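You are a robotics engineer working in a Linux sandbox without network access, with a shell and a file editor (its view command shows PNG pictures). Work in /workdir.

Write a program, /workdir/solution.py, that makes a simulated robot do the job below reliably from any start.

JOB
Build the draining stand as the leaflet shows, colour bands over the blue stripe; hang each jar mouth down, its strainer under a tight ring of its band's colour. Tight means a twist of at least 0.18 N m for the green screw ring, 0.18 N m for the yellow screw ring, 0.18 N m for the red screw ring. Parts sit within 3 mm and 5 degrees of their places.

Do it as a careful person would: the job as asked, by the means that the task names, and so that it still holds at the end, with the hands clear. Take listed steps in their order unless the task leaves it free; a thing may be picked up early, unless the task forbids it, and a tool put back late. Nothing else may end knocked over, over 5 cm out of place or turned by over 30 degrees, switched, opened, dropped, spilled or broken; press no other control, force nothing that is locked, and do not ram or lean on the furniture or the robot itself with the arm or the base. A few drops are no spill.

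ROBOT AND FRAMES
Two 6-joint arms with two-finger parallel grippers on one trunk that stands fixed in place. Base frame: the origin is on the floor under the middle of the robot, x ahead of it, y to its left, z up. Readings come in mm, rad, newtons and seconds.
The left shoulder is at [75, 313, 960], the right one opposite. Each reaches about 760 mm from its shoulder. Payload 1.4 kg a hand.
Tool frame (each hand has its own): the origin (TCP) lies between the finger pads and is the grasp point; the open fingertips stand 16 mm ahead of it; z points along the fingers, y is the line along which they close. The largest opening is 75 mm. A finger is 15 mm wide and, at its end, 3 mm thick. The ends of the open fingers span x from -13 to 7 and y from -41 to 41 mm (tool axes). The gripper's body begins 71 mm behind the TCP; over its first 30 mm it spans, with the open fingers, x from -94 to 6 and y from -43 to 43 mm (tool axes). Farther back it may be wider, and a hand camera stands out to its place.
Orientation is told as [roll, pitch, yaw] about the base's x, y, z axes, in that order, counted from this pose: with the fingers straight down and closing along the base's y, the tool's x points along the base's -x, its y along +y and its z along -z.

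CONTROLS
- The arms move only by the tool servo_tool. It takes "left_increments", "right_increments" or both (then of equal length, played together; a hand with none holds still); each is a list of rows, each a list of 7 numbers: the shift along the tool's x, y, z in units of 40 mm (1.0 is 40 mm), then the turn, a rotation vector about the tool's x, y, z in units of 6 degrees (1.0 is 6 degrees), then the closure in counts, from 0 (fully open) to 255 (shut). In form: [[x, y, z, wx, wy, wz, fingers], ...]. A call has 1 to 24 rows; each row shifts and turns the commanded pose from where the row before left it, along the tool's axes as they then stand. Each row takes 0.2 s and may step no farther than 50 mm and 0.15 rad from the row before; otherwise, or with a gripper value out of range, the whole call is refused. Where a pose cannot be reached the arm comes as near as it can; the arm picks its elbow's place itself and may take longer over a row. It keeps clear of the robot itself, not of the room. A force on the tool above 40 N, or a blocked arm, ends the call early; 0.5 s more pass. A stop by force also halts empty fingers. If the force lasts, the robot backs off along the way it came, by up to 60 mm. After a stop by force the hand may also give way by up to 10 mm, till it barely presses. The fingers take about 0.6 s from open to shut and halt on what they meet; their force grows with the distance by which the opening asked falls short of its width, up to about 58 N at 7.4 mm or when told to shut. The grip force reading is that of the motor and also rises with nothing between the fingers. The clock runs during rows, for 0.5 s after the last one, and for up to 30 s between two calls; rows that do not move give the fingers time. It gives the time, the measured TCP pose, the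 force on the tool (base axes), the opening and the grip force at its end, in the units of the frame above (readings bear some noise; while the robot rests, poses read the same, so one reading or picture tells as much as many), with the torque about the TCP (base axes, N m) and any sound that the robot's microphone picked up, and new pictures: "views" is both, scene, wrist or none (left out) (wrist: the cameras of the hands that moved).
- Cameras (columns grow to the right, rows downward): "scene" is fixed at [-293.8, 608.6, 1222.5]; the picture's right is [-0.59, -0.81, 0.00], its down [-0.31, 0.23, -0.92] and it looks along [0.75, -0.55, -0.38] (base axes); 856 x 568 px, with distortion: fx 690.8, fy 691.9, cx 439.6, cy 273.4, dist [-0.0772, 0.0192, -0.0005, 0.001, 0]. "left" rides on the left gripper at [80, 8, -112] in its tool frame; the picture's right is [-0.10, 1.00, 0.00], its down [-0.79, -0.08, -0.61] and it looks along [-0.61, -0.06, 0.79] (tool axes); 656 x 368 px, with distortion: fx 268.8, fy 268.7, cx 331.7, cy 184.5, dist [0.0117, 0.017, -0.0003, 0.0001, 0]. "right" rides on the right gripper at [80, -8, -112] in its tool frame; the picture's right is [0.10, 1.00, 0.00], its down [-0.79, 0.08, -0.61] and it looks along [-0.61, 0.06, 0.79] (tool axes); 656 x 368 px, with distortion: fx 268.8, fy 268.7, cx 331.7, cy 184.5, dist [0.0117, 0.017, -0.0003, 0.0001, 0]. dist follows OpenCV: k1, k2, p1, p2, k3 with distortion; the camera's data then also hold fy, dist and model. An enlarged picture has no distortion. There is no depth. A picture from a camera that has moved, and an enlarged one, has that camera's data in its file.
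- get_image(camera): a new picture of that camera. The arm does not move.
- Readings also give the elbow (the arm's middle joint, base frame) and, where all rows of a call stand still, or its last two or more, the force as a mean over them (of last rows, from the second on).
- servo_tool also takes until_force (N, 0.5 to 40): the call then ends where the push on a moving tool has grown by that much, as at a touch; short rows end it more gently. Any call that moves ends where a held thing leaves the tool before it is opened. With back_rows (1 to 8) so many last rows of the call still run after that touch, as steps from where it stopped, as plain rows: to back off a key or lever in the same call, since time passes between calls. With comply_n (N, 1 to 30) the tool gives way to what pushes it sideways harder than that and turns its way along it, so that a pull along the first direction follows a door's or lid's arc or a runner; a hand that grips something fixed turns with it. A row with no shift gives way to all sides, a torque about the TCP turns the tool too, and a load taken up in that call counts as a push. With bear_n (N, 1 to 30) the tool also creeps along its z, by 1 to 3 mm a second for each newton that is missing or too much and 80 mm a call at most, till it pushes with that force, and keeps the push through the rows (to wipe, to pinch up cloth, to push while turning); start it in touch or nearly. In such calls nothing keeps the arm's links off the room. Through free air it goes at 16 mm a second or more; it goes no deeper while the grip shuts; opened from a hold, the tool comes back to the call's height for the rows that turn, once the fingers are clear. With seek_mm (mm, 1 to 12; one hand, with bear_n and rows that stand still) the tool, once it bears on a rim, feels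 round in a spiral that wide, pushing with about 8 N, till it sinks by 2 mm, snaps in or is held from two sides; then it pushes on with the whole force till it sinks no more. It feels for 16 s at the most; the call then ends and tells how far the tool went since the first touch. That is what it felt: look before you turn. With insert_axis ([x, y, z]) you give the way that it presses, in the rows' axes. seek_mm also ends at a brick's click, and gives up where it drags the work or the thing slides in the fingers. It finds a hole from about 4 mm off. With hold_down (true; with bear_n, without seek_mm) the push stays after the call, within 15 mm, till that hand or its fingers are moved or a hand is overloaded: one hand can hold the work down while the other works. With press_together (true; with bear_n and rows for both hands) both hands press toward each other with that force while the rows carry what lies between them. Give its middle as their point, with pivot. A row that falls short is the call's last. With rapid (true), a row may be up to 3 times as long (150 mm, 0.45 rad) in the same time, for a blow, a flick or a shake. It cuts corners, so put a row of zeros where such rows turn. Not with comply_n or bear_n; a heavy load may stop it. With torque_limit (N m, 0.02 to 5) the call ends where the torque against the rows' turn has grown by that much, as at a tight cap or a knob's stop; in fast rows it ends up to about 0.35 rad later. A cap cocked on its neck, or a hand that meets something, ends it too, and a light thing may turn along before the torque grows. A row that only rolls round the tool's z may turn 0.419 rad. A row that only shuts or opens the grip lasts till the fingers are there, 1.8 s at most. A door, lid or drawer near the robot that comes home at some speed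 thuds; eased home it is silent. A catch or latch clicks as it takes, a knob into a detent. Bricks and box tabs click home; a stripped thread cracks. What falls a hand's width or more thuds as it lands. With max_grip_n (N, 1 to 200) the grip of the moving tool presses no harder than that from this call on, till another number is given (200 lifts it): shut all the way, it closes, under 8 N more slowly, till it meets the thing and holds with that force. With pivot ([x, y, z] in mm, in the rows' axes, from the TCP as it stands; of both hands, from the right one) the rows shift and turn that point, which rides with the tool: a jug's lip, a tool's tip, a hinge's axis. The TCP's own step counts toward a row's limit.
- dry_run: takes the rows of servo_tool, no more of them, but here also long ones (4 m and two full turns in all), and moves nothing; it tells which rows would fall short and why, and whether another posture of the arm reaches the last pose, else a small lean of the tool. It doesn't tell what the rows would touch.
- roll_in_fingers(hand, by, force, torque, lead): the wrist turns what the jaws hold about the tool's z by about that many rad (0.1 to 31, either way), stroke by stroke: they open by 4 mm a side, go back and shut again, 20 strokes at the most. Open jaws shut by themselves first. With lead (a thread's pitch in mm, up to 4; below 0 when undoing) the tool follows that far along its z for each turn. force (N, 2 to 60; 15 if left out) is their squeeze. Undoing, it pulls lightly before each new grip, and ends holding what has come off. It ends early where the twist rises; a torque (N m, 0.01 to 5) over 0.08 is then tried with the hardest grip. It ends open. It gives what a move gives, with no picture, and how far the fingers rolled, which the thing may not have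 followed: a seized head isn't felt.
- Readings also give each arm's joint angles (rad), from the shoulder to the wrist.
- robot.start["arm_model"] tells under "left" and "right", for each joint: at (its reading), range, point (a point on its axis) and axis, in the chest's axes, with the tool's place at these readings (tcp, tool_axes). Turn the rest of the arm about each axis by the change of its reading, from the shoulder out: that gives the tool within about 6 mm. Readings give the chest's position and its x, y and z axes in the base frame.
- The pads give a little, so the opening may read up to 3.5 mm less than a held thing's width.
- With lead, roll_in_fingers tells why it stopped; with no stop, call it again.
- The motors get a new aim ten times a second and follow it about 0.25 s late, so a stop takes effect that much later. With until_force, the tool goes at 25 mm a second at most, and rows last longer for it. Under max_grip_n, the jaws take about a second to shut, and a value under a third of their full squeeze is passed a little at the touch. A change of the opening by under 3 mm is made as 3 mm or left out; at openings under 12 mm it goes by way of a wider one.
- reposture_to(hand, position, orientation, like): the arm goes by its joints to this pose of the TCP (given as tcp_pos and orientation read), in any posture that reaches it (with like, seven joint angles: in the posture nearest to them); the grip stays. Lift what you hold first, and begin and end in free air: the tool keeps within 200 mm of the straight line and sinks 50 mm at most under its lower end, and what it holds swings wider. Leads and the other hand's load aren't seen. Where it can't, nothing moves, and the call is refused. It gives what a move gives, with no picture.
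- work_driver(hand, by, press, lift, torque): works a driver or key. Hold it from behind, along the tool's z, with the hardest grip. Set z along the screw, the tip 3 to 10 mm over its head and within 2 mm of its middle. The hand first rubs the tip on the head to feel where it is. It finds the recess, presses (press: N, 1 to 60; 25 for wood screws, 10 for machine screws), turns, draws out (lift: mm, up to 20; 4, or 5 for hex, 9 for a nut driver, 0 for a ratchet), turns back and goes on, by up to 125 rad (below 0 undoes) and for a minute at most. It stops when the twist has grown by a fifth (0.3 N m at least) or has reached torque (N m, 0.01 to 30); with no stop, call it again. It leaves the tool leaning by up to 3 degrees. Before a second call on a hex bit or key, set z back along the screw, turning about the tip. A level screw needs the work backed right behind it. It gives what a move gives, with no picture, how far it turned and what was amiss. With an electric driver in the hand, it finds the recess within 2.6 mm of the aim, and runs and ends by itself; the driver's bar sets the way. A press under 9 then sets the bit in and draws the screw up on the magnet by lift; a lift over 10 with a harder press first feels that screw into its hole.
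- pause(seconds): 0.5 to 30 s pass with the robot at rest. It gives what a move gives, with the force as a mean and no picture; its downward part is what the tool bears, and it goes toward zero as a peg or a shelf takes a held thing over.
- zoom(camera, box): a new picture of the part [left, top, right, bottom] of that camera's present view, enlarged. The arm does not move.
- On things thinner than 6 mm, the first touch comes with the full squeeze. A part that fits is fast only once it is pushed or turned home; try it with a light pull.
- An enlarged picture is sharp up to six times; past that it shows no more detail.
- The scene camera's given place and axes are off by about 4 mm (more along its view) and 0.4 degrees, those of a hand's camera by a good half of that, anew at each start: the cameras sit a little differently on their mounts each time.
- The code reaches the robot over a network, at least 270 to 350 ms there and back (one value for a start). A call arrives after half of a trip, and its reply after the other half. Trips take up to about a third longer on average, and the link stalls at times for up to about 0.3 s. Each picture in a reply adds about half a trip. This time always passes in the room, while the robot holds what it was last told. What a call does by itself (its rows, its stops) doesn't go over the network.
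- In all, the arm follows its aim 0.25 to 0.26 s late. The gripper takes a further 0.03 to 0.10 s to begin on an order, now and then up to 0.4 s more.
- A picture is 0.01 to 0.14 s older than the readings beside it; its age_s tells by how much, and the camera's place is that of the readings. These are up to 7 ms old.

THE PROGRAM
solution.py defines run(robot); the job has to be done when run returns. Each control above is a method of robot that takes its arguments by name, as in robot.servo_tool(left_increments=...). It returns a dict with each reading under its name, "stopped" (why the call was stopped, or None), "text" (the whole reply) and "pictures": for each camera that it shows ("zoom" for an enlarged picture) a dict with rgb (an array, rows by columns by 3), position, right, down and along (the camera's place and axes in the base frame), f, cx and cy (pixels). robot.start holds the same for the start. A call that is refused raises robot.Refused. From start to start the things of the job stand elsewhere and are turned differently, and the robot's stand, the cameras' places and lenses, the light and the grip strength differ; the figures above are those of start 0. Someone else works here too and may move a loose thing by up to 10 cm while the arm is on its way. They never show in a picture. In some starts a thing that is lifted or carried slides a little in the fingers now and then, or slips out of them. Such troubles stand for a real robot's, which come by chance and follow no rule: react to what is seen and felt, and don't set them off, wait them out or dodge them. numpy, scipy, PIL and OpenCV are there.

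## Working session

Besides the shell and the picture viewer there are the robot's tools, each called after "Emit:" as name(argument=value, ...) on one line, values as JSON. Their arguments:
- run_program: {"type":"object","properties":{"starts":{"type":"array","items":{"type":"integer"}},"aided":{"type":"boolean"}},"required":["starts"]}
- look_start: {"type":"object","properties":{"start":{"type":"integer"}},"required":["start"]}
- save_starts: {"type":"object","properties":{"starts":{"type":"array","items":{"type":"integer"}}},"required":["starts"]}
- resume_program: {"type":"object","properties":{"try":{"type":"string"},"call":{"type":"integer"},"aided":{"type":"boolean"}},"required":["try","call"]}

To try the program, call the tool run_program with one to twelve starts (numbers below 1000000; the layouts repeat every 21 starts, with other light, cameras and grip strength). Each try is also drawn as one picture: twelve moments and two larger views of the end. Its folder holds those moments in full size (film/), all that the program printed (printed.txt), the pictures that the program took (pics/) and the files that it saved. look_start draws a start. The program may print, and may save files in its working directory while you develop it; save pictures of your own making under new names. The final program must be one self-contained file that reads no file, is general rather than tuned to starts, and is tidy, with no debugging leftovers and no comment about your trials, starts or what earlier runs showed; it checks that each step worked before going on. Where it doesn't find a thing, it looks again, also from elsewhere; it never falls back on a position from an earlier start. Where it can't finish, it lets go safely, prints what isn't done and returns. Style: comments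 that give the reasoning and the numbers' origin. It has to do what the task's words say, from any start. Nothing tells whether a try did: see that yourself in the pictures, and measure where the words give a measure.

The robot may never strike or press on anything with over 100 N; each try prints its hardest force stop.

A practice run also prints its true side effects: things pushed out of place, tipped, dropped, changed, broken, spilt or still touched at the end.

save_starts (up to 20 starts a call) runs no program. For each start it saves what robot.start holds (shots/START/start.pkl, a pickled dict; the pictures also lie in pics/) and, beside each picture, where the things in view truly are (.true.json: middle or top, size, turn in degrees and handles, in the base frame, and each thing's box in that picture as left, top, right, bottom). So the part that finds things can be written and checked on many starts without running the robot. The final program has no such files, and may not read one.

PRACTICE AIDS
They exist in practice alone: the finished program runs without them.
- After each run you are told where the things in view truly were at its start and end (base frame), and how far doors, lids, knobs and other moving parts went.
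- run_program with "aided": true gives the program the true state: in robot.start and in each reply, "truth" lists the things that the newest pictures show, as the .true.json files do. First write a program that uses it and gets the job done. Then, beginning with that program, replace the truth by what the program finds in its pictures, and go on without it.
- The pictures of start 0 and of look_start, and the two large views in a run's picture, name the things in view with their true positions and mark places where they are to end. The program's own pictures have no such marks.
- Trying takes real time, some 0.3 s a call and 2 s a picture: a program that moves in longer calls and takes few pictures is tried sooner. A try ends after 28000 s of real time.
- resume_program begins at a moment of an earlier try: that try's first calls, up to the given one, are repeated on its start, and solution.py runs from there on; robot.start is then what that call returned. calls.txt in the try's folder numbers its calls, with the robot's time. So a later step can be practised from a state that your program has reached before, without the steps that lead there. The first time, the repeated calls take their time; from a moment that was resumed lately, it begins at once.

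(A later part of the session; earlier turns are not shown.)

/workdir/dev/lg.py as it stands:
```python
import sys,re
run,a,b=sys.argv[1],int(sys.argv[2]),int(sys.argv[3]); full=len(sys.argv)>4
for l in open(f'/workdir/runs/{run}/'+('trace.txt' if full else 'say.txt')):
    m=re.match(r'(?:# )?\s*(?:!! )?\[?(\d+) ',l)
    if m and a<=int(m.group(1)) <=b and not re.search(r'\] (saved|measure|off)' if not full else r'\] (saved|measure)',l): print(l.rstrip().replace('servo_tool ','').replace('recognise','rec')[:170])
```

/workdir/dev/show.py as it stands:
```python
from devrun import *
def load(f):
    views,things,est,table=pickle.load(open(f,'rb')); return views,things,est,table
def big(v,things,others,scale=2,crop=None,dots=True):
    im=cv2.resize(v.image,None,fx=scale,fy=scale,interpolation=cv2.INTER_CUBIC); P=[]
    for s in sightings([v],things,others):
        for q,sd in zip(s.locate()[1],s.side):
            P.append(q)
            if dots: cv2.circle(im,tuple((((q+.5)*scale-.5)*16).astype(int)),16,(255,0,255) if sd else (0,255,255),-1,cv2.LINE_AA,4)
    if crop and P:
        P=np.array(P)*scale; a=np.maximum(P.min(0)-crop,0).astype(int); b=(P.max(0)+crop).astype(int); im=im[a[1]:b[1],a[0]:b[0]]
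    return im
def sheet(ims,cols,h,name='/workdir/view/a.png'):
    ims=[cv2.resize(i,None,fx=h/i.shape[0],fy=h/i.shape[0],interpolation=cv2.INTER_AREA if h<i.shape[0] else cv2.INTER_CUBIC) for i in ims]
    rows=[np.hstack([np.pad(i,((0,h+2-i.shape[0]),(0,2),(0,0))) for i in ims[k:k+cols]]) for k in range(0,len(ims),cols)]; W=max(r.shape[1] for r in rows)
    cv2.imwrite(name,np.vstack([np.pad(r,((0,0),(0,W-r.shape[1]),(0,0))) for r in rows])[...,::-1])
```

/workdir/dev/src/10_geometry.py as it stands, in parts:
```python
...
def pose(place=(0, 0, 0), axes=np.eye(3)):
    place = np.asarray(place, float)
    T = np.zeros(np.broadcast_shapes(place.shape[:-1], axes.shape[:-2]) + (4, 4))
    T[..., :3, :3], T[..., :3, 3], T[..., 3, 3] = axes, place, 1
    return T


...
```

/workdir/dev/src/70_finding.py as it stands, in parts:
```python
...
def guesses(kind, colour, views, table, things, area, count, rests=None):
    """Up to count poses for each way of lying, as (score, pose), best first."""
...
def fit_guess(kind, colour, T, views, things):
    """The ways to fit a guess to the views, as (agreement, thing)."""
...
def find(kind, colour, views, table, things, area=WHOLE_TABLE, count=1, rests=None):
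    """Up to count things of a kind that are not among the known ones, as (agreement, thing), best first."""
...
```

```bash
cd /workdir/dev; python - <<'E'
from t_j import *
import json
for f in glob.glob('/workdir/shots/7/pics/*.true.json'):
    d=json.load(open(f)); d=d if isinstance(d,list) else d.get('things',d.get('truth'))
    print([ (t['centre'],t.get('tilt'),t.get('yaw')) for t in d if 'strainer' in t['name']])
views,things,est,table=load('/workdir/runs/027_start28/s0032str.pkl')
V=views[-2:]; spot=np.array([419,-399])+np.array([[-25],[25]])
r=find('strainer','steel',V,table,things,spot); print([(m,x.pose.round(2)) for m,x in r])
for s,T in guesses('strainer','steel',V,table,things,spot,2):
    print('guess %.2f'%s,T[:3,3].round(),T[:3,2].round(2),[(round(float(m),2),x.pose[:3,3].round().tolist(),round(np.degrees(np.arccos(x.pose[2,2])))) for m,x in sorted(fit_guess('strainer','steel',T,V,things),key=lambda a:-a[0])[:3]])
print([(t.pose[:3,3].round(),t.pose[:2,0].round(2)) for t in things if t.kind=='board'])
sheet([big(v,[r[0][1]],things,3,60,d) for d in (False,True) for v in V],4,300)
E
```

```text
[([310.0, -226.0, 751.0], 0, 119.0), ([368.0, -4.0, 741.0], 0, 161.0), ([408.0, -399.0, 748.0], 29, -96.0)]
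[([310.0, -226.0, 751.0], 0, 119.0), ([368.0, -4.0, 741.0], 0, 161.0), ([408.0, -399.0, 748.0], 29, -96.0)]
[([310.0, -226.0, 751.0], 0, 119.0), ([368.0, -4.0, 741.0], 0, 161.0), ([408.0, -399.0, 748.0], 29, -96.0)]
[(np.float64(0.7375414782479548), array([[   1.  ,    0.  ,    0.02,  412.66],
       [   0.  ,    0.86,   -0.51, -397.32],
       [  -0.02,    0.51,    0.86,  748.84],
       [   0.  ,    0.  ,    0.  ,    1.  ]]))]
guess 0.65 [ 413. -399.  742.] [0. 0. 1.] [(0.74, [413.0, -397.0, 749.0], 31), (0.46, [413.0, -395.0, 742.0], 0)]
guess 0.39 [ 413. -399.  742.] [ 0. -0. -1.] [(0.36, [414.0, -399.0, 743.0], 178), (0.35, [415.0, -400.0, 741.0], 180)]
guess 0.22 [ 416. -417.  742.] [ 0. -0. -1.] [(0.14, [418.0, -426.0, 741.0], 180), (0.07, [418.0, -427.0, 742.0], 176)]
guess 0.21 [ 416. -417.  742.] [0. 0. 1.] [(0.23, [418.0, -416.0, 741.0], 0), (0.17, [415.0, -416.0, 744.0], 6)]
[(array([ 441., -256.,  735.]), array([0.01, 1.  ])), (array([461., 426., 735.]), array([0.02, 1.  ]))]
```

```bash
cd /workdir/dev; python lg.py 027_start28 20 33 f | cut -c1-200; python - <<'E'
from t_j import *
views,things,est,table=load('/workdir/runs/027_start28/s0032str.pkl')
print([(v.stance.arm.hand,v.focal.round()) for v in views])
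for V in (views[-2:],views[-1:],views[-2:-1]):
  for dx in (0,1.3):
    spot=np.array([419+dx,-399.4+dx])+np.array([[-25],[25]])
    r=find('strainer','steel',V,table,things,spot); print(len(V),[(round(m,2),x.pose[:3,3].round(),round(np.degrees(np.arccos(x.pose[2,2])))) for m,x in r])
E
```

```text
20 58s l rows 1 sum [0. 0. 0. 0. 0. 0.] grip 0 -> p [502.3, 150.0, 1014.1] w 75.0 f [-0.84, -0.01, -0.53] t [0.02, -0.01, 0.0] {'views': 'wrist'}
20 58s r rows 1 sum [0. 0. 0. 0. 0. 0.] grip 0 -> p [349.7, -394.1, 929.0] w 75.0 f [0.96, -0.17, 0.21] t [0.05, 0.02, 0.0] {'views': 'wrist'}
# [20 58s] stock [('dish', 'whi', [496, 73, 735]), ('bar', 'woo', [462, 507, 765]), ('ring', 'gre', [383, 263, 743]), ('ring', 'yel', [360, 399, 753]), ('ring', 'red', [4
# [20 58s] >> look_closer
# [20 58s] >> views_of
21 92s r rows 12 sum [-284.4   29.7  130.9   18.8   -2.9   -7.3] grip 0 -> p [597.0, -209.3, 877.9] w 75.0 f [1.8, 0.1, 0.3] t [0.02, 0.01, 0.01]
24 98s r rows 14 sum [ 32.4 -52.4   6.8 -13.2 -16.9 -76.1] grip 0 -> p [632.5, -255.9, 880.6] w 75.0 f [3.5, 0.8, 0.5] t [-0.01, 0.03, -0.01]
# [26 100s] seek jar 0.46 [ 655. -203.  763.] [(0.46, array([ 653., -202.,  763.]))]
# [26 100s] >> views_of
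27 111s r rows 12 sum [187.9 244.  -82.8 -22.1  -0.7  54.6] grip 0 -> p [407.3, -467.1, 869.8] w 75.0 f [1.6, -1.7, -0.8] t [-0.02, -0.07, 0.03]
30 117s l rows 16 sum [-370.   149.3  248.5  -20.5   10.8   38.9] grip 0 -> p [379.8, -276.1, 896.7] w 75.0 f [-1.1, 2.6, -0.1] t [0.0, 0.02, -0.01]
# [32 118s] seek strainer 0.43 [ 419. -399.  742.] [(0.7, array([ 414., -392.,  741.]))]
# [32 118s] >> clear_site
# [32 118s] >> put leg
# [32 118s] >> pick left leg leg
# [32 118s] pick left leg 10 0.30418258447466806 11.999148760409753
33 128s l rows 1 sum [0. 0. 0. 0. 0. 0.] grip 153 -> p [380.4, -276.6, 897.0] w 30.3 f [0.84, -1.68, 0.2] t [0.0, -0.04, 0.03]
[('left', array([269., 269.])), ('right', array([269., 269.])), ('right', array([794., 794.])), ('left', array([1059., 1059.]))]
2 [(np.float64(0.65), array([ 413., -396.,  747.]), 25)]
2 [(np.float64(0.71), array([ 414., -391.,  742.]), 180)]
1 [(np.float64(0.41), array([ 415., -395.,  741.]), 0)]
1 [(np.float64(0.39), array([ 417., -397.,  741.]), 11)]
1 [(np.float64(0.74), array([ 414., -392.,  741.]), 180)]
1 [(np.float64(0.75), array([ 414., -392.,  741.]), 180)]
```

View /workdir/view/a.png

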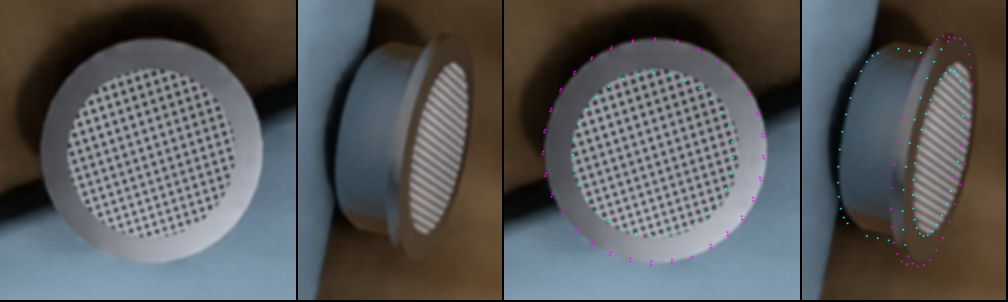

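```bash
cd /workdir/dev; grep -n "XX\|stock\|seek\|!!" ../runs/027_start34/say.txt | cut -c1-520 | head -40
```

```text
1:[20 58s] stock [('dish', 'whi', [497, 88, 735]), ('bar', 'woo', [452, 489, 765]), ('ring', 'gre', [422, 278, 753]), ('ring', 'yel', [367, 367, 753]), ('ring', 'red', [456, 379, 753]), ('leg', 'woo', [564, 331, 785]), ('jar', 'jad', [603, 4, 786]), ('jar', 'jad', [413, -237, 796]), ('stra', 'ste', [391, 147, 742]), ('stra', 'ste', [343, -32, 742])] {'green': -74.0, 'yellow': 0.0, 'red': 74.0}
4:[26 101s] seek leg 0.44 [569. 407. 770.] [(0.6, array([558., 391., 785.]))]
6:[33 129s] seek jar 0.48 [ 673. -141.  763.] [(0.38, array([ 661., -140.,  763.]))]
8:[39 149s] seek strainer 0.37 [ 438. -382.  741.] [(0.51, array([ 430., -383.,  746.]))]
128:[421 768s] XX pick Mishap('the jar has moved')
146:[466 836s] XX put Lost("the jar isn't where it was")
191:[608 1070s] XX put Stuck("the strainer doesn't go in")
215:[654 1152s] XX put Mishap('the jar has moved')
236:[702 1232s] XX cap_jar Mishap("the strainer doesn't sit in its place")
265:[768 1345s] XX cap_jar Mishap("the strainer doesn't sit in its place")
294:[843 1482s] XX cap_jar Mishap("the strainer doesn't sit in its place")
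323:[917 1614s] XX cap_jar Mishap("the strainer doesn't sit in its place")
370:[1046 1825s] XX cap_jar Mishap("the ring doesn't sit in its place")
402:[1122 1956s] XX cap_jar Mishap("the ring doesn't sit in its place")
410:[1132 1982s] XX cap_jar Lost("the strainer isn't where it was")
424:[1157 2039s] XX pick Lost("the strainer isn't where it was")
445:[1225 2169s] XX pick Lost("the strainer isn't where it was")
456:[1247 2219s] XX pick Lost("the strainer isn't where it was")
474:[1271 2274s] XX pick Lost("the strainer isn't where it was")
482:[1294 2324s] seek strainer 0.31 [ 435. -391.  742.] [(0.46, array([ 427., -369.,  742.]))]
489:[1294 2324s] XX draw_in Mishap('the strainer is out of reach')
497:[1298 2333s] XX draw_in Mishap('the strainer is out of reach')
505:[1301 2338s] XX draw_in Mishap('the strainer is out of reach')
513:[1304 2343s] XX draw_in Mishap('the strainer is out of reach')
521:[1307 2349s] XX draw_in Mishap('the strainer is out of reach')
529:[1310 2354s] XX draw_in Mishap('the strainer is out of reach')
537:[1313 2359s] XX draw_in Mishap('the strainer is out of reach')
545:[1316 2364s] XX draw_in Mishap('the strainer is out of reach')
553:[1319 2370s] XX draw_in Mishap('the strainer is out of reach')
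561:[1322 2375s] XX draw_in Mishap('the strainer is out of reach')
569:[1325 2380s] XX draw_in Mishap('the strainer is out of reach')
577:[1328 2386s] XX draw_in Mishap('the strainer is out of reach')
585:[1331 2391s] XX draw_in Mishap('the strainer is out of reach')
600:[1340 2407s] XX draw_in Mishap('the strainer is out of reach')
608:[1344 2417s] XX draw_in Mishap('the strainer is out of reach')
616:[1347 2422s] XX draw_in Mishap('the strainer is out of reach')
624:[1350 2427s] XX draw_in Mishap('the strainer is out of reach')
632:[1353 2432s] XX draw_in Mishap('the strainer is out of reach')
640:[1356 2438s] XX draw_in Mishap('the strainer is out of reach')
648:[1359 2443s] XX draw_in Mishap('the strainer is out of reach')
```

```bash
cd /workdir/dev; grep -n "XX\|stock\|seek\|!!" ../runs/027_start8/say.txt | cut -c1-220 | head -40
```

```text
1:[20 58s] stock [('dish', 'whi', [539, 43, 735]), ('bar', 'woo', [511, 449, 765]), ('ring', 'gre', [419, 165, 743]), ('ring', 'yel', [414, 337, 753]), ('ring', 'red', [504, 339, 753]), ('leg', 'woo', [604, 341, 785]), (
97:[280 503s] XX pick Lost("the ring isn't where it was")
105:[306 553s] seek ring 0.97 [495. 408. 753.] [(0.95, array([496., 406., 751.]))]
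127:[356 632s] XX start_thread Mishap('there is no room to turn the ring')
133:[359 637s] XX start_thread Mishap('there is no room to turn the ring')
139:[362 642s] XX start_thread Mishap('there is no room to turn the ring')
145:[365 646s] XX start_thread Mishap('there is no room to turn the ring')
151:[369 654s] XX start_thread Mishap('there is no room to turn the ring')
157:[372 658s] XX start_thread Mishap('there is no room to turn the ring')
171:[401 714s] XX put Lost("the strainer isn't where it was")
183:[442 805s] seek strainer 0.23 [ 458. -102.  742.] []
187:[460 846s] seek strainer 0.31 [ 518. -415.  742.] []
189:[466 860s] seek strainer 0.29 [ 478. -409.  741.] []
207:[489 905s] XX pick Mishap('the right arm finds no free path')
215:[492 913s] XX pick Mishap('the right arm finds no free path')
273:[665 1151s] XX put Stuck("the strainer doesn't go in")
327:[830 1358s] XX put Stuck("the strainer doesn't go in")
331:   !! 838 ["right joints allow a turn about the tool's z of: [2.269, -1.745]", 'heard: thud', 'stopped in row 11 (right hand): the held thing left the tool; the commanded pose is now the measured one']
332:[838 1379s] XX put Mishap('stopped in row 11 (right hand): the held thing left the tool; the commanded pose is now the measured one')
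338:[856 1415s] seek strainer 0.48 [ 468. -417.  739.] [(0.82, array([ 460., -436.,  742.]))]
380:[986 1581s] XX put Stuck("the strainer doesn't go in")
434:[1148 1792s] XX put Stuck("the strainer doesn't go in")
488:[1305 1996s] XX put Stuck("the strainer doesn't go in")
542:[1457 2193s] XX put Stuck("the strainer doesn't go in")
596:[1617 2403s] XX put Stuck("the strainer doesn't go in")
650:[1783 2618s] XX put Stuck("the strainer doesn't go in")
```

```bash
cd /workdir/dev; python lg.py 027_start8 300 520 | grep -v ">> views_of"
```

```text
[306 553s] seek ring 0.97 [495. 408. 753.] [(0.95, array([496., 406., 751.]))]
[306 553s] >> hang_jar red
[306 553s] >> cap_jar red
[306 553s] >> put ring
[306 553s] >> pick left ring ring
[306 553s] pick left ring 46 0.9485861619265086 17.883443276513994
[312 571s] rec ring [496. 406. 751.] merit 1.01 [-0.6 -1.   0.1  0.   0.   0. ]
[326 590s] rec ring held merit 0.98 [-0.9  0.1 -1.9  0.  -0.4 -0. ]
[331 603s] rec ring held merit 0.95 [ 1.  -0.  -1.5  0.   0.3  0.1]
[331 603s] rec jar [414. -53. 786.] merit 0.46 [-0.8  0.9  0.1  0.  -0.  -0. ]
[331 603s] rec strainer [413. -52. 832.] merit 0.86 [ 0.1 -0.4  0.1 -0.  -0.  -0.1]
[346 622s] short 0.24893422309389734
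[353 629s] rec ring [413. -53. 839.] merit 0.97 [-0.3  1.8  0.  -0.3  0.4  0.1]
[356 632s] placed [-0.1 -0.2 -1.6  0.  -0.3  0.1]
[356 632s] >> start_thread jar ring
[356 632s] XX start_thread Mishap('there is no room to turn the ring')
[356 632s] >> recover there is no room to turn the ring
[359 637s] >> hang_jar red
[359 637s] >> cap_jar red
[359 637s] >> start_thread jar ring
[359 637s] XX start_thread Mishap('there is no room to turn the ring')
[359 637s] >> recover there is no room to turn the ring
[362 642s] >> hang_jar red
[362 642s] >> cap_jar red
[362 642s] >> start_thread jar ring
[362 642s] XX start_thread Mishap('there is no room to turn the ring')
[362 642s] >> recover there is no room to turn the ring
[365 646s] >> hang_jar red
[365 646s] >> cap_jar red
[365 646s] >> start_thread jar ring
[365 646s] XX start_thread Mishap('there is no room to turn the ring')
[365 646s] >> recover there is no room to turn the ring
[369 654s] >> hang_jar red
[369 654s] >> cap_jar red
[369 654s] >> start_thread jar ring
[369 654s] XX start_thread Mishap('there is no room to turn the ring')
[369 654s] >> recover there is no room to turn the ring
[372 658s] >> hang_jar red
[372 658s] >> cap_jar red
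[372 658s] >> start_thread jar ring
[372 658s] XX start_thread Mishap('there is no room to turn the ring')
[372 658s] >> recover there is no room to turn the ring
[375 663s] >> hang_jar yellow
[375 663s] >> cap_jar yellow
[375 663s] >> put ring
[375 663s] >> pick left ring ring
[375 663s] pick left ring 46 0.9072139013585632 17.999571720363875
[381 680s] rec ring [414. 336. 753.] merit 0.95 [-0.6  0.8  0.1 -0.  -0.   0. ]
[395 700s] rec ring held merit 0.81 [ 1.  -0.4 -0.7 -0.   0.2  0. ]
[401 714s] rec ring held merit 0.61 [-1.4 -0.2  2.2 -0.2 -1.   0.2]
[401 714s] rec jar [413. -51. 786.] merit 0.47 [ 1.   0.8  0.1  0.   0.  -0.1]
[401 714s] rec strainer [415. -52. 833.] merit 0.35 [ 7.2  9.1  1.3  0.1 -0.   1.4]
[401 714s] XX put Lost("the strainer isn't where it was")
[401 714s] >> recover the strainer isn't where it was
[411 733s] rec strainer [415. -52. 833.] merit 0.32 [-1.   2.5  0.1  0.   0.  -0.2]
[417 745s] rec jar [414. -50. 786.] merit 0.48 [-0.1 -0.7  0.1 -0.  -0.  -0.1]
[417 745s] >> find_again strainer
[417 745s] >> hunt strainer steel
[442 805s] seek strainer 0.23 [ 458. -102.  742.] []
[460 846s] seek strainer 0.31 [ 518. -415.  742.] []
[466 860s] seek strainer 0.29 [ 478. -409.  741.] []
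[466 860s] >> hang_jar yellow
[466 860s] >> cap_jar yellow
[466 860s] >> put jar
[466 860s] >> stow left
[466 860s] >> put ring
[471 879s] rec ring held merit 0.88 [ 1.   0.  -1.6  0.   0.8 -0.1]
[480 890s] short 0.33644689082689183
[486 898s] rec ring [455. 315. 753.] merit 0.96 [-0.3  1.5  0.  -0.  -0.   0. ]
[488 900s] placed [ 0.5 -1.8 -0.   0.  -0.  -0.1]
[488 900s] >> pick right jar jar
[488 900s] pick right jar 56.0 0.4932381110630695 5.9999999999692335
[489 905s] XX pick Mishap('the right arm finds no free path')
[489 905s] >> recover the right arm finds no free path
[492 913s] >> hang_jar yellow
[492 913s] >> cap_jar yellow
[492 913s] >> put jar
[492 913s] >> pick right jar jar
[492 913s] pick right jar 56.0 0.4932381110630695 5.9999999999692335
[492 913s] XX pick Mishap('the right arm finds no free path')
[492 913s] >> recover the right arm finds no free path
[495 923s] >> hang_jar yellow
[495 923s] >> cap_jar yellow
[495 923s] >> put jar
[495 923s] >> pick right jar jar
[495 923s] pick right jar 56.0 0.4932381110630695 5.9999999999692335
[499 937s] rec jar [414. -50. 786.] merit 0.36 [ 0.  -1.7  0.   0.   0.  -0. ]
[508 950s] rec jar held merit 0.64 [-0.9 -0.2 -0.1 -0.1  0.4 -0. ]
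[512 961s] rec jar held merit 0.78 [-1.1 -0.4  0.2  0.2  0.4 -0.1]
```

```bash
cd /workdir/dev; python lg.py 027_start34 400 770 | grep -v ">> views_of"
```

```text
[406 741s] short 0.7762827125120566
[413 748s] rec capped jar [495.  13. 848.] merit 0.49 [ 1.3 -0.6 -0.1  1.1 -0.3  0. ]
[416 751s] placed [-1.7  0.3  0.6 -1.1  0.2  0.2]
[416 751s] >> hang_jar yellow
[416 751s] >> cap_jar yellow
[416 751s] >> put jar
[416 751s] ways inf 1.997379344846992
[416 751s] >> pick right jar jar
[416 751s] pick right jar 56.0 0.6805947240586516 36.00000000001346
[421 768s] rec jar [ 661. -140.  763.] merit 0.43 [ -8.8  -1.3  -0.    0.    0.  176.5]
[421 768s] XX pick Mishap('the jar has moved')
[421 768s] >> recover the jar has moved
[424 773s] >> hang_jar yellow
[424 773s] >> cap_jar yellow
[424 773s] >> put jar
[424 773s] >> pick right jar jar
[424 773s] pick right jar 56.0 0.5196601062076733 42.000000000003816
[427 778s] rec jar [ 652. -141.  763.] merit 0.51 [ 0.5  0.4 -0.1 -0.   0.   0.8]
[441 798s] rec jar held merit 0.73 [-0.3 -0.8  0.7 -0.4 -0.1 -0.7]
[445 808s] rec jar held merit 0.40 [-0.5 -0.2 -1.7 -0.2  1.1 -0.4]
[460 828s] short 16.742764456702957
[466 836s] rec jar [ 395. -195.  796.] merit 0.26 [-2.  10.1  3.5  2.7  7.2 -5.3]
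[466 836s] XX put Lost("the jar isn't where it was")
[466 836s] >> recover the jar isn't where it was
[478 859s] rec jar [ 395. -195.  796.] merit 0.38 [ 0.2  1.2 -0.  -0.  -0.   0. ]
[478 859s] >> hang_jar yellow
[478 859s] >> cap_jar yellow
[478 859s] >> put strainer
[478 859s] >> pick right strainer strainer
[478 859s] pick right strainer 38 0.6377254085493201 29.999575456767488
[484 878s] rec strainer [391. 147. 742.] merit 0.78 [-0.5  0.1  0.1 -0.  -0.  -0.1]
[497 896s] rec strainer held merit 0.95 [ 0.4  0.1 -1.2 -0.  -0.6 -0.1]
[503 912s] rec strainer held merit 0.80 [-0.3  0.2  0.8 -0.   0.4 -0.1]
[503 912s] rec jar [ 395. -195.  796.] merit 0.42 [-0.2 -3.5  0.1 -0.  -0.  -0.2]
[516 935s] short 12.69408968332641
[534 961s] short 10.388692856894522
[553 989s] short 10.561659739224979
[570 1014s] short 11.626933634479656
[589 1042s] short 11.600915356744963
[606 1068s] short 11.926679778065704
[608 1070s] XX put Stuck("the strainer doesn't go in")
[608 1070s] >> recover the strainer doesn't go in
[612 1077s] >> stow right
[612 1077s] >> put strainer
[617 1091s] rec strainer held merit 0.96 [ 1.2 -0.1 -1.8 -0.1 -0.  -0.1]
[627 1104s] short 1.3358684657573576
[633 1111s] rec strainer [ 380. -450.  742.] merit 0.81 [-1.2  1.8  0.  -0.  -0.   0.1]
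[635 1113s] placed [ 1.2 -2.  -0.   0.   0.  -0.1]
[635 1113s] >> hang_jar yellow
[635 1113s] >> cap_jar yellow
[635 1113s] >> put strainer
[635 1113s] >> pick right strainer strainer
[635 1113s] pick right strainer 38 0.4712164694966056 0.00099924713405049
[640 1125s] rec strainer [ 379. -448.  742.] merit 0.95 [ 0.5 -0.5  0.5  0.  -0.  -0.1]
[649 1138s] rec strainer held merit 0.92 [ 2.9 -0.  -4.1  0.1  1.5 -0.1]
[654 1152s] rec strainer held merit 0.66 [-1.7 -0.   3.   0.1 -2.5 -0.6]
[654 1152s] rec jar [ 394. -206.  796.] merit 0.34 [-0.  11.8  5.5  0.  -3.5 -7.7]
[654 1152s] XX put Mishap('the jar has moved')
[654 1152s] >> recover the jar has moved
[657 1158s] >> hang_jar yellow
[657 1158s] >> cap_jar yellow
[657 1158s] >> put strainer
[665 1178s] rec strainer held merit 0.73 [-1.2  0.4  1.6 -0.2 -0.1  0.2]
[665 1178s] rec jar [ 394. -194.  802.] merit 0.41 [-0.  -0.3 -0.5 -0.1 -0.1  0.3]
[685 1210s] short 6.837557275747827
[692 1217s] rec strainer [ 391. -193.  847.] merit 0.59 [-0.3  1.7  6.6  3.4  4.3  0.4]
[692 1217s] rec jar [ 395. -194.  801.] merit 0.48 [ 0.3 -0.4 -2.  -1.9  2.5 -0.4]
[692 1217s] rec strainer [ 394. -190.  852.] merit 0.73 [-2.7 -1.5  1.6  0.3 -1.2  0. ]
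[695 1220s] placed [ 3.3  0.  -8.6 -2.7 -1.7 -0.7]
[702 1232s] rec jar [ 395. -194.  799.] merit 0.50 [-0.5  0.3  1.3  1.8  1.  -0.2]
[702 1232s] rec strainer [ 391. -193.  856.] merit 0.85 [-0.6  1.9 -0.9 -0.4 -0.1 -0.2]
[702 1232s] XX cap_jar Mishap("the strainer doesn't sit in its place")
[702 1232s] >> recover the strainer doesn't sit in its place
[705 1238s] >> hang_jar yellow
[705 1238s] >> cap_jar yellow
[711 1246s] rec jar [ 395. -194.  801.] merit 0.49 [-0.4  0.2 -0.4  0.1  0.2  0. ]
[711 1246s] rec strainer [ 391. -191.  855.] merit 0.86 [ 0.2  0.1  0.1 -0.2 -0.6 -0.5]
[711 1246s] >> put strainer
[711 1246s] >> pick right strainer strainer
[711 1246s] pick right strainer 38 0.48466482767267216 4.758949480331903
[720 1270s] rec strainer [ 391. -191.  855.] merit 0.70 [-0.9 -0.1  0.1 -0.7 -0.3  0.1]
[730 1285s] rec strainer held merit 0.84 [-0.2 -0.1 -0.9  0.1  0.   0.1]
[738 1309s] rec strainer held merit 0.72 [-0.6  0.1  0.1  0.1 -0.3 -0.2]
[738 1309s] rec jar [ 395. -194.  801.] merit 0.50 [ 0.   0.1  0.5 -1.1  0.1 -0.1]
[751 1324s] short 4.451355156083764
[758 1332s] rec strainer [ 395. -193.  849.] merit 0.80 [-1.  -0.7  4.1  1.8  0.  -1.4]
[758 1332s] rec jar [ 395. -195.  802.] merit 0.50 [ 0.2 -0.4 -0.9 -1.  -0.9  0.2]
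[758 1332s] rec strainer [ 393. -194.  852.] merit 0.80 [ 0.6 -0.6  0.9  0.4  0.5  0.1]
[761 1334s] placed [ 1.   1.2 -5.6 -2.9 -0.2 -5.2]
[768 1345s] rec jar [ 395. -195.  801.] merit 0.49 [ 0.2  0.7 -0.1 -0.3  0.1  0.1]
[768 1345s] rec strainer [ 394. -194.  853.] merit 0.61 [ 0.1  1.   0.5 -0.2  0.  -0.6]
[768 1345s] XX cap_jar Mishap("the strainer doesn't sit in its place")
[768 1345s] >> recover the strainer doesn't sit in its place
```

```bash
cd /workdir/dev; python - <<'E'
from t_j import *
ims=[]
for f in ('r0421jar','r0427jar','r0441jar','r0445jar','r0466jar','r0478jar'):
    views,things,est,table=load('/workdir/runs/027_start34/%s.pkl'%f)
    for v in views[:2]:
        ims.append(big(v,things,[t for t in est.things if t is not things[0]],2,50))
sheet(ims,4,290)
import cv2; print(cv2.imread('/workdir/view/a.png').shape)
E
```

```text
(584, 1159, 3)
```

View /workdir/view/a.png

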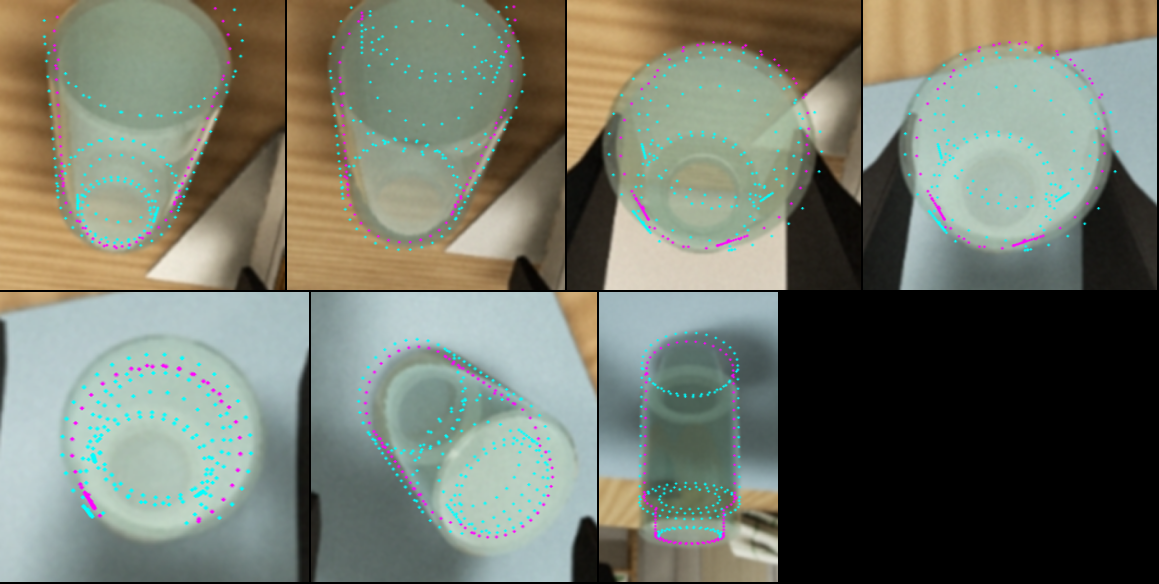

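```bash
cd /workdir/dev; for s in 4 12 38 40 41; do echo "== $s"; grep "XX\|!!" ../runs/027_start$s/say.txt | cut -c1-200; done; echo; grep -h "short" ../runs/027*/say.txt | awk '{printf "%.0f ", $4}' | tr ' ' '\n' | sort -n | uniq -c | tr '\n' ';'
```

```text
== 4
[643 1100s] XX pick Lost("the jar isn't where it was")
== 12
[229 397s] XX cap_jar Mishap("the jar doesn't stand where it was put")
[990 1584s] XX put Stuck("the ring doesn't go in")
[1014 1624s] XX stow Mishap("the ring can't be put down from that grip")
== 38
[873 1358s] XX pick Lost("the ring isn't where it was")
== 40
[791 1337s] XX cap_jar Mishap("the jar doesn't stand where it was put")
[802 1359s] XX pick Mishap('the jar has moved')
== 41
[229 401s] XX pick Lost("the strainer isn't where it was")
[742 1218s] XX pick Mishap('the jar has slid in the fingers')
[790 1290s] XX put Lost("the jar isn't where it was")

      1 -7;      1 -2;      7 -1;     31 -0;     60 0;     34 1;     20 2;     10 3;      6 4;      5 5;      7 6;      4 7;      2 8;      1 9;      1 10;      1 11;      3 12;      1 13;      1 16;      1 17;      1 19;     23 20;     25 21;      3 22;
```

```bash
cd /workdir/dev; F='>> views_of\|>> cap_jar\|>> hang_jar\|>> recover'; python lg.py 027_start12 190 275 | grep -v "$F"; echo ....; python lg.py 027_start12 850 1090 | grep -v "$F"; echo; echo == 40;  python lg.py 027_start40 740 860 | grep -v "$F"
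```

```text
[192 335s] rec bar [458. 143. 810.] merit 0.79 [ 0.5  0.4  0.5 -0.   0.2  0.1]
[195 338s] placed [-0.5 -0.7 -0.5 -0.  -0.2  0.1]
[195 338s] >> put jar
[195 338s] >> pick right jar jar
[195 338s] pick right jar 56.0 0.5362892290960921 30.000000000003656
[200 354s] rec jar [ 419. -383.  763.] merit 0.54 [-2.2  1.3 -0.   0.  -0.  -0.3]
[209 367s] rec jar held merit 0.69 [ 0.  -0.   1.3  0.   0.6  0. ]
[213 379s] rec jar held merit 0.72 [ 0.2  0.1 -0.6  0.1 -0.  -0.1]
[221 388s] short 1.9531221109483567
[227 396s] rec jar [ 395. -150.  796.] merit 0.66 [-0.6 -0.  -0.9 -8.5  0.5 -8.5]
[229 397s] placed [ 0.6  0.9  0.6  8.3 -0.3  8.5]
[229 397s] XX cap_jar Mishap("the jar doesn't stand where it was put")
[233 404s] >> put jar
[233 404s] >> pick right jar jar
[233 404s] pick right jar 56.0 0.30775032545405856 2.4049167397039177
[241 427s] rec jar [ 394. -151.  795.] merit 0.62 [ 0.3  0.  -1.   5.4 -1.4 -1.6]
[258 449s] rec jar held merit 0.83 [ 0.1  0.3 -0.6  0.3 -0.  -0.1]
[264 466s] rec jar held merit 0.83 [ 0.4  0.3 -1.3  0.1 -0.2 -0.1]
[273 476s] short 0.9085652011325465
....
[860 1380s] rec ring held merit 0.85 [ 0.6 -0.1  0.7  0.   4.6 -0. ]
[867 1402s] rec ring held merit 0.96 [-0.6  0.   0.6 -0.   0.5 -0. ]
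[867 1402s] rec jar [ 398. -150.  796.] merit 0.43 [-0.8 -1.5  0.   0.   0.   0.1]
[867 1402s] rec strainer [ 397. -151.  843.] merit 0.74 [ 0.5  0.1  0.1 -0.  -0.   0. ]
[889 1435s] short 6.816557951577352
[906 1461s] short 7.556021223591074
[928 1493s] short 5.996561186429517
[948 1523s] short 6.287014028652493
[969 1553s] short 8.002461649952352
[988 1581s] short 8.641266799492655
[990 1584s] XX put Stuck("the ring doesn't go in")
[994 1590s] >> stow left
[994 1590s] >> hand_over left ring
[994 1590s] handover [-28.23  38.18  69.74  31.85  54.66  26.38] 0.0 [-0.35  0.35  0.87] [  3.02  -3.02 -11.39]
[1001 1607s] rec ring held merit 0.87 [ 0.2 -0.4 -1.5  0.5  0.4  0.2]
[1010 1618s] >> withdraw left
[1014 1624s] XX stow Mishap("the ring can't be put down from that grip")
[1024 1644s] rec jar [ 400. -142.  796.] merit 0.66 [ -0.6 -10.2  -0.1  -0.   -0.   -0.2]
[1024 1644s] rec strainer [ 397. -162.  843.] merit 0.79 [ 2.4 10.7 -0.7 -0.  -0.   0.3]
[1024 1644s] >> put ring
[1024 1644s] ways inf inf
[1024 1644s] >> hand_over right ring
[1024 1644s] handover [ 28.31  27.86 109.77 -53.17 -25.76  47.22] 0.5805108882928727 [-0.43 -0.61 -0.67] [ 4.35  6.21 11.52]
[1032 1668s] rec ring held merit 0.77 [ 1.2 -0.  -2.6  0.   0.9 -0.1]
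[1043 1681s] >> withdraw right
[1056 1712s] rec ring held merit 0.87 [ 0.3 -0.1 -0.6 -0.  -0.2 -0. ]
[1056 1712s] rec jar [ 400. -152.  796.] merit 0.64 [-1.6  1.3  0.1  0.  -0.   0. ]
[1056 1712s] rec strainer [ 398. -149.  843.] merit 0.76 [ 0.4 -0.4  0.5 -0.   0.   0.3]
[1077 1737s] short -0.5067714160589958
[1084 1743s] rec ring [ 398. -151.  849.] merit 0.91 [ 0.3  0.3  0.2 -0.   0.2  0.3]
[1087 1746s] placed [-0.1  0.  -0.5 -0.  -0.  -0.2]
[1087 1746s] >> start_thread jar ring

== 40
[741 1259s] placed [-1.4  1.   0.1 -1.  -0.2  3.2]
[741 1259s] >> put jar
[741 1259s] >> pick right jar jar
[741 1259s] pick right jar 56.0 0.5747870769568446 48.02317192282785
[745 1273s] rec jar [609.  10. 786.] merit 0.60 [-1.2 -0.2 -0.1 -0.  -0.   0.1]
[763 1298s] rec jar held merit 0.87 [-0.2  0.  -0.1  0.  -0.7  0.1]
[766 1305s] rec jar held merit 0.75 [ 0.4  0.   1.5  0.2 -2.3 -0.2]
[783 1328s] short 0.35641731062287363
[789 1335s] rec jar [ 410. -135.  796.] merit 0.60 [-16.4  -1.1  -3.8   0.1  17.9   0.3]
[791 1337s] placed [ 16.7  -0.    3.9  -1.  -18.2  -0.2]
[791 1337s] XX cap_jar Mishap("the jar doesn't stand where it was put")
[795 1345s] >> put jar
[795 1345s] >> pick right jar jar
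[795 1345s] pick right jar 56.0 0.3341936983957885 2.120977878839244
[802 1359s] rec jar [ 393. -135.  792.] merit 0.56 [ 14.2  -2.    1.9  -1.1 -17.4  -2.3]
[802 1359s] XX pick Mishap('the jar has moved')
[806 1368s] >> put strainer
[806 1368s] >> pick right strainer strainer
[806 1368s] pick right strainer 38 0.5656593934345973 5.62644600086451
[813 1386s] rec strainer [ 320. -231.  751.] merit 0.99 [ 0.3 -2.1 -2.   0.3 -0.   0.9]
[828 1407s] rec strainer held merit 0.97 [ 0.6 -1.  -0.3  0.4  0.8  0.1]
[835 1428s] rec strainer held merit 0.90 [ 0.4 -0.7 -0.   0.1 -0.8  0.3]
[835 1428s] rec jar [ 407. -137.  796.] merit 0.68 [ 0.9  1.6 -0.1  0.  -0.   0.2]
[859 1466s] short 4.594174016479883
```

```bash
cd /workdir/dev; F='>> views_of\|>> cap_jar\|>> hang_jar\|>> recover'; echo == 41; python lg.py 027_start41 715 830 | grep -v "$F"; echo == 4;  python lg.py 027_start4 635 690 | grep -v "$F"; echo == 34; python lg.py 027_start34 1040 1296 | grep -v "$F" | tail -42
```

```text
== 41
[719 1179s] rec capped jar [423.  44. 848.] merit 0.59 [-0.1  0.1 -0.4 -0.3 -0.1 -0.1]
[722 1181s] placed [-0.3  0.5  0.5 -0.1  0.3 -0.1]
[722 1181s] >> put jar
[722 1181s] ways inf 2.1172034805360322
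[722 1181s] >> pick right jar jar
[722 1181s] pick right jar 56.0 0.5742545515548724 30.00195935446906
[726 1195s] rec jar [ 634. -366.  763.] merit 0.50 [-0.8  0.3 -0.5 -0.   0.   0.5]
[742 1218s] rec jar held merit 0.27 [ 10.6  -0.3   0.1   0.3 -71.    0.4]
[742 1218s] XX pick Mishap('the jar has slid in the fingers')
[746 1225s] >> put jar
[749 1231s] rec jar held merit 0.30 [-0.1  0.2  2.5  0.1  0.2 -0.3]
[762 1246s] short -1.0411864951179268
[768 1253s] rec jar [ 395. -240.  796.] merit 0.32 [ 0.3  6.5 -0.1  0.   0.   0.1]
[770 1255s] placed [-0.4 -6.7 -0.  -0.  -0.  -0.2]
[770 1255s] >> put strainer
[770 1255s] >> pick right strainer strainer
[770 1255s] pick right strainer 38 0.4721235722805524 0.000935989443382055
[774 1264s] rec strainer [ 345. -377.  752.] merit 0.82 [-1.3 -1.   0.   0.  -0.  -0. ]
[784 1278s] rec strainer held merit 0.85 [ 2.5 -0.1 -1.7  0.3 -0.1 -0.2]
[790 1290s] rec strainer held merit 0.75 [-0.3  0.1  0.7  0.  -1.5  0.1]
[790 1290s] rec jar [ 395. -233.  796.] merit 0.28 [ 1.8  7.2 -3.3 -8.5 -0.9 -5.6]
[790 1290s] XX put Lost("the jar isn't where it was")
[799 1310s] rec jar [ 395. -233.  796.] merit 0.21 [-0.5  2.6  0.  -0.   0.   0. ]
[799 1310s] >> find_again jar
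[799 1310s] >> hunt jar jade
[812 1350s] seek jar 0.30 [ 389. -226.  778.] [(0.58, array([ 422., -236.,  773.]))]
[812 1350s] >> put jar
[812 1350s] >> stow right
[812 1350s] >> put strainer
[817 1368s] rec strainer held merit 0.95 [ 0.8  0.2 -1.5 -0.2  0.1  0.5]
[827 1380s] short 1.8926632919221902
== 4
[637 1081s] placed [-1.4 -0.5  0.2 -0.2  0.5 -0.2]
[637 1081s] >> put jar
[637 1081s] >> pick left jar jar
[637 1081s] pick left jar 56.0 0.33291595890919123 18.018988528019815
[643 1100s] rec jar [553. 214. 786.] merit 0.17 [ 4.7  0.9  0.1 -0.  -0.   0.1]
[643 1100s] XX pick Lost("the jar isn't where it was")
[653 1121s] rec jar [553. 214. 786.] merit 0.18 [-0.7 -2.3 -0.   0.  -0.   0.1]
[653 1121s] >> find_again jar
[653 1121s] >> hunt jar jade
[666 1152s] seek jar 0.58 [549. 160. 786.] [(0.62, array([548., 160., 786.]))]
[666 1152s] >> put jar
[666 1152s] >> pick left jar jar
[666 1152s] pick left jar 56.0 0.3379504456003677 17.989043806570415
[670 1167s] rec jar [548. 160. 786.] merit 0.63 [ 0.6  0.9 -0.   0.   0.  -0.1]
[679 1180s] rec jar held merit 0.83 [-1.2 -0.4  0.2 -0.2 -0.6 -0.1]
[682 1187s] rec jar held merit 0.67 [ 0.1 -0.1 -0.2  0.  -0.1  0. ]
== 34
[1132 1982s] rec strainer [ 399. -191.  855.] merit 0.29 [-1.   2.6 -1.8  1.   0.1 -0.2]
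[1132 1982s] XX cap_jar Lost("the strainer isn't where it was")
[1141 1998s] rec strainer [ 399. -191.  855.] merit 0.38 [ 0.8  1.5 -1.6 -0.5  0.1 -0.5]
[1147 2010s] rec jar [ 395. -194.  814.] merit 0.58 [ 0.6 -0.9 -3.6 -0.3 -0.1 -2.1]
[1147 2010s] rec strainer [ 400. -190.  850.] merit 0.52 [-1.7 -0.4  1.5  0.5 -0.4 -0.2]
[1147 2010s] >> put strainer
[1147 2010s] >> pick right strainer strainer
[1147 2010s] pick right strainer 38 1.398228300116692 6.129431844701513
[1157 2039s] rec strainer [ 399. -190.  851.] merit 0.36 [ 0.5 -0.8  1.5  0.7 -0.2 -0. ]
[1157 2039s] XX pick Lost("the strainer isn't where it was")
[1167 2056s] rec strainer [ 399. -190.  851.] merit 0.30 [ 0.6 -2.1 -0.   0.  -0.  -0.1]
[1173 2068s] rec jar [ 395. -195.  811.] merit 0.57 [-1.   0.2  2.3  0.3  0.1 -0. ]
[1173 2068s] >> find_again strainer
[1173 2068s] >> hunt strainer steel
[1203 2126s] >> put strainer
[1203 2126s] >> pick right strainer strainer
[1203 2126s] pick right strainer 38 1.026008864703607 11.120388526463996
[1212 2150s] rec strainer [ 430. -383.  746.] merit 0.42 [-0.4  0.4  0.5  0.1 -0.  -0.3]
[1225 2169s] XX pick Lost("the strainer isn't where it was")
[1238 2193s] rec strainer [ 429. -380.  744.] merit 0.42 [-1.5  2.3 -0.3  1.9  0.1 -1.3]
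[1238 2193s] >> put strainer
[1238 2193s] >> pick right strainer strainer
[1238 2193s] pick right strainer 38 1.119923044283011 11.962524199432378
[1247 2219s] rec strainer [ 428. -378.  744.] merit 0.32 [-0.9  0.7 -0.3 -0.6  0.2  0.1]
[1247 2219s] XX pick Lost("the strainer isn't where it was")
[1257 2239s] rec strainer [ 428. -378.  744.] merit 0.40 [ 1.3 -4.8  0.6  0.4  0.2  0.2]
[1257 2239s] >> inspect
[1263 2252s] rec bar [496.  88. 811.] merit 0.54 [-0.2  0.3  1.   0.   0.1  0. ]
[1263 2252s] rec capped jar [497.  13. 848.] merit 0.50 [-0.4  0.  -0.3 -0.  -0.   0.2]
[1263 2252s] >> put strainer
[1263 2252s] >> pick right strainer strainer
[1263 2252s] pick right strainer 38 1.0879473651679397 12.3714311067224
[1271 2274s] rec strainer [ 429. -383.  745.] merit 0.36 [-1.5  1.3  5.9  0.7  1.4  0.5]
[1271 2274s] XX pick Lost("the strainer isn't where it was")
[1282 2295s] rec strainer [ 429. -383.  745.] merit 0.34 [ 0.5 -0.6 -0.6 -0.1  0.   0.1]
[1282 2295s] >> find_again strainer
[1282 2295s] >> hunt strainer steel
[1294 2324s] seek strainer 0.31 [ 435. -391.  742.] [(0.46, array([ 427., -369.,  742.]))]
[1294 2324s] >> put strainer
[1294 2324s] ways inf inf
[1294 2324s] >> draw_in strainer
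[1294 2324s] XX draw_in Mishap('the strainer is out of reach')
```

```bash
cd /workdir/dev; python - <<'E'
from t_j import *
ims=[]
for f in ('41/r0726jar','41/r0742jar','41/r0749jar','41/r0768jar','12/r0227jar','40/r0789jar'):
    views,things,est,table=load('/workdir/runs/027_start%s.pkl'%f)
    for v in views[:2]:
        ims.append(big(v,things,[t for t in est.things if t is not things[0]],2,70))
sheet(ims,3,290)
import cv2; print(cv2.imread('/workdir/view/a.png').shape)
E
python lg.py 027_start12 867 992 f | grep "^#" | cut -c1-150; grep "measure" ../runs/027_start12/say.txt | awk -F'[][ ]' '$2>866 && $2<990' | cut -c1-260
```

```text
(584, 1019, 3)
# [867 1402s] rec ring held merit 0.96 [-0.6  0.   0.6 -0.   0.5 -0. ]
# [867 1402s] rec jar [ 398. -150.  796.] merit 0.43 [-0.8 -1.5  0.   0.   0.   0.1]
# [867 1402s] rec strainer [ 397. -151.  843.] merit 0.74 [ 0.5  0.1  0.1 -0.  -0.   0. ]
# [869 1404s] off [  1.9  -3.2 -66.4   0.3  -0.3  -0.2]
# [877 1414s] off [  1.1  -1.3 -17.5  -0.3  -0.    0.2]
# [889 1435s] short 6.816557951577352
# [893 1439s] off [ 1.6 -4.  -9.7  0.1  1.4 -0.6]
# [896 1442s] off [  1.9   0.9 -22.5   0.4   0.1   0.2]
# [906 1461s] short 7.556021223591074
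# [910 1465s] off [  3.7  -4.1 -10.9   0.2   1.2   0.3]
# [916 1472s] off [  0.6  -0.7 -19.9   0.1   0.    0.1]
# [928 1493s] short 5.996561186429517
# [932 1497s] off [  2.6  -1.1 -10.3  -0.1   2.6   1.2]
# [936 1502s] off [  2.1  -0.3 -21.7   0.6  -0.8  -0.5]
# [948 1523s] short 6.287014028652493
# [952 1526s] off [  3.7  -2.3 -10.4   2.    0.9   0.6]
# [960 1536s] off [  1.7   0.5 -16.9   0.4  -0.9   0.2]
# [969 1553s] short 8.002461649952352
# [973 1557s] off [  2.   -9.1 -11.5   0.7   0.6  -0.5]
# [976 1560s] off [  3.6   2.8 -23.3   0.4  -0.4  -0.2]
# [988 1581s] short 8.641266799492655
# [990 1584s] XX put Stuck("the ring doesn't go in")
# [990 1584s] >> recover the ring doesn't go in
[869 1404s] measure l:ring 59 85% (0.0 -0.3 c0) l:jar 36 72% (0.8 1.2 c4) l:stra 56 68% (0.1 -2.0 c0)  wob [ 0.   0.1  0.1 -0.  -0.   0. ]
[877 1414s] measure l:ring 59 80% (0.0 0.0 c0) l:jar 28 46% (0.3 0.4 c10) l:stra 42 62% (0.0 -0.4 c0)  wob [-0.  -0.2 -0.2  0.1 -0.1 -0. ]
[893 1439s] measure l:ring 59 85% (0.0 -0.4 c0) l:jar 28 61% (0.5 0.4 c47) l:stra 37 59% (0.1 0.1 c0)  wob [ 0.1 -0.2  0.1 -0.1  0.1 -0. ]
[896 1442s] measure l:ring 61 82% (0.1 -0.4 c0) l:jar 15 60% (0.3 0.7 c0) l:stra 47 49% (0.1 -0.3 c0)  wob [-0.3  0.2  0.1  0.   0.   0. ]
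[910 1465s] measure l:ring 63 79% (0.1 -0.3 c0) l:jar 47 30% (0.6 2.0 c6) l:stra 42 48% (0.1 -1.5 c0)  wob [ 0.3 -0.3  0.3 -0.1 -0.  -0. ]
[916 1472s] measure l:ring 60 80% (0.1 -0.2 c0) l:jar 49 29% (0.6 -0.9 c16) l:stra 43 37% (0.1 -0.3 c0)  wob [-0.3 -0.4 -0.3 -0.  -0.1 -0. ]
[932 1497s] measure l:ring 64 77% (0.1 -0.0 c0) l:jar 49 16% (0.1 2.1 c4) l:stra 35 20% (0.2 -2.4 c1)  wob [ 0.2 -0.9  0.   0.  -0.  -0. ]
[936 1502s] measure l:ring 66 85% (0.1 -0.6 c1) l:jar 35 40% (0.9 0.3 c35) l:stra 44 48% (0.2 2.0 c0)  wob [-0.2 -0.1 -0.3  0.1 -0.1  0. ]
[952 1526s] measure l:ring 67 94% (0.1 -0.7 c1) l:jar 53 32% (0.6 -0.2 c17) l:stra 31 55% (0.1 2.7 c1)  wob [ 0.  -0.1  0.3 -0.1  0.1 -0. ]
[960 1536s] measure l:ring 80 95% (0.0 -0.7 c1) l:jar 62 8% (0.2 -0.3 c1) l:stra 42 10% (0.1 -0.4 c0)  wob [-0.4 -0.5 -0.2 -0.  -0.  -0. ]
[973 1557s] measure l:ring 79 94% (0.0 -0.5 c0) l:jar 83 20% (0.3 -0.1 c16) l:stra 42 52% (0.0 -0.7 c0)  wob [-0.1  0.3  0.2 -0.   0.1  0. ]
[976 1560s] measure l:ring 79 97% (0.0 -0.5 c0) l:jar 89 39% (0.3 1.1 c20) l:stra 46 57% (0.0 0.1 c0)  wob [-0.2 -0.2 -0.   0.  -0.1 -0. ]
```

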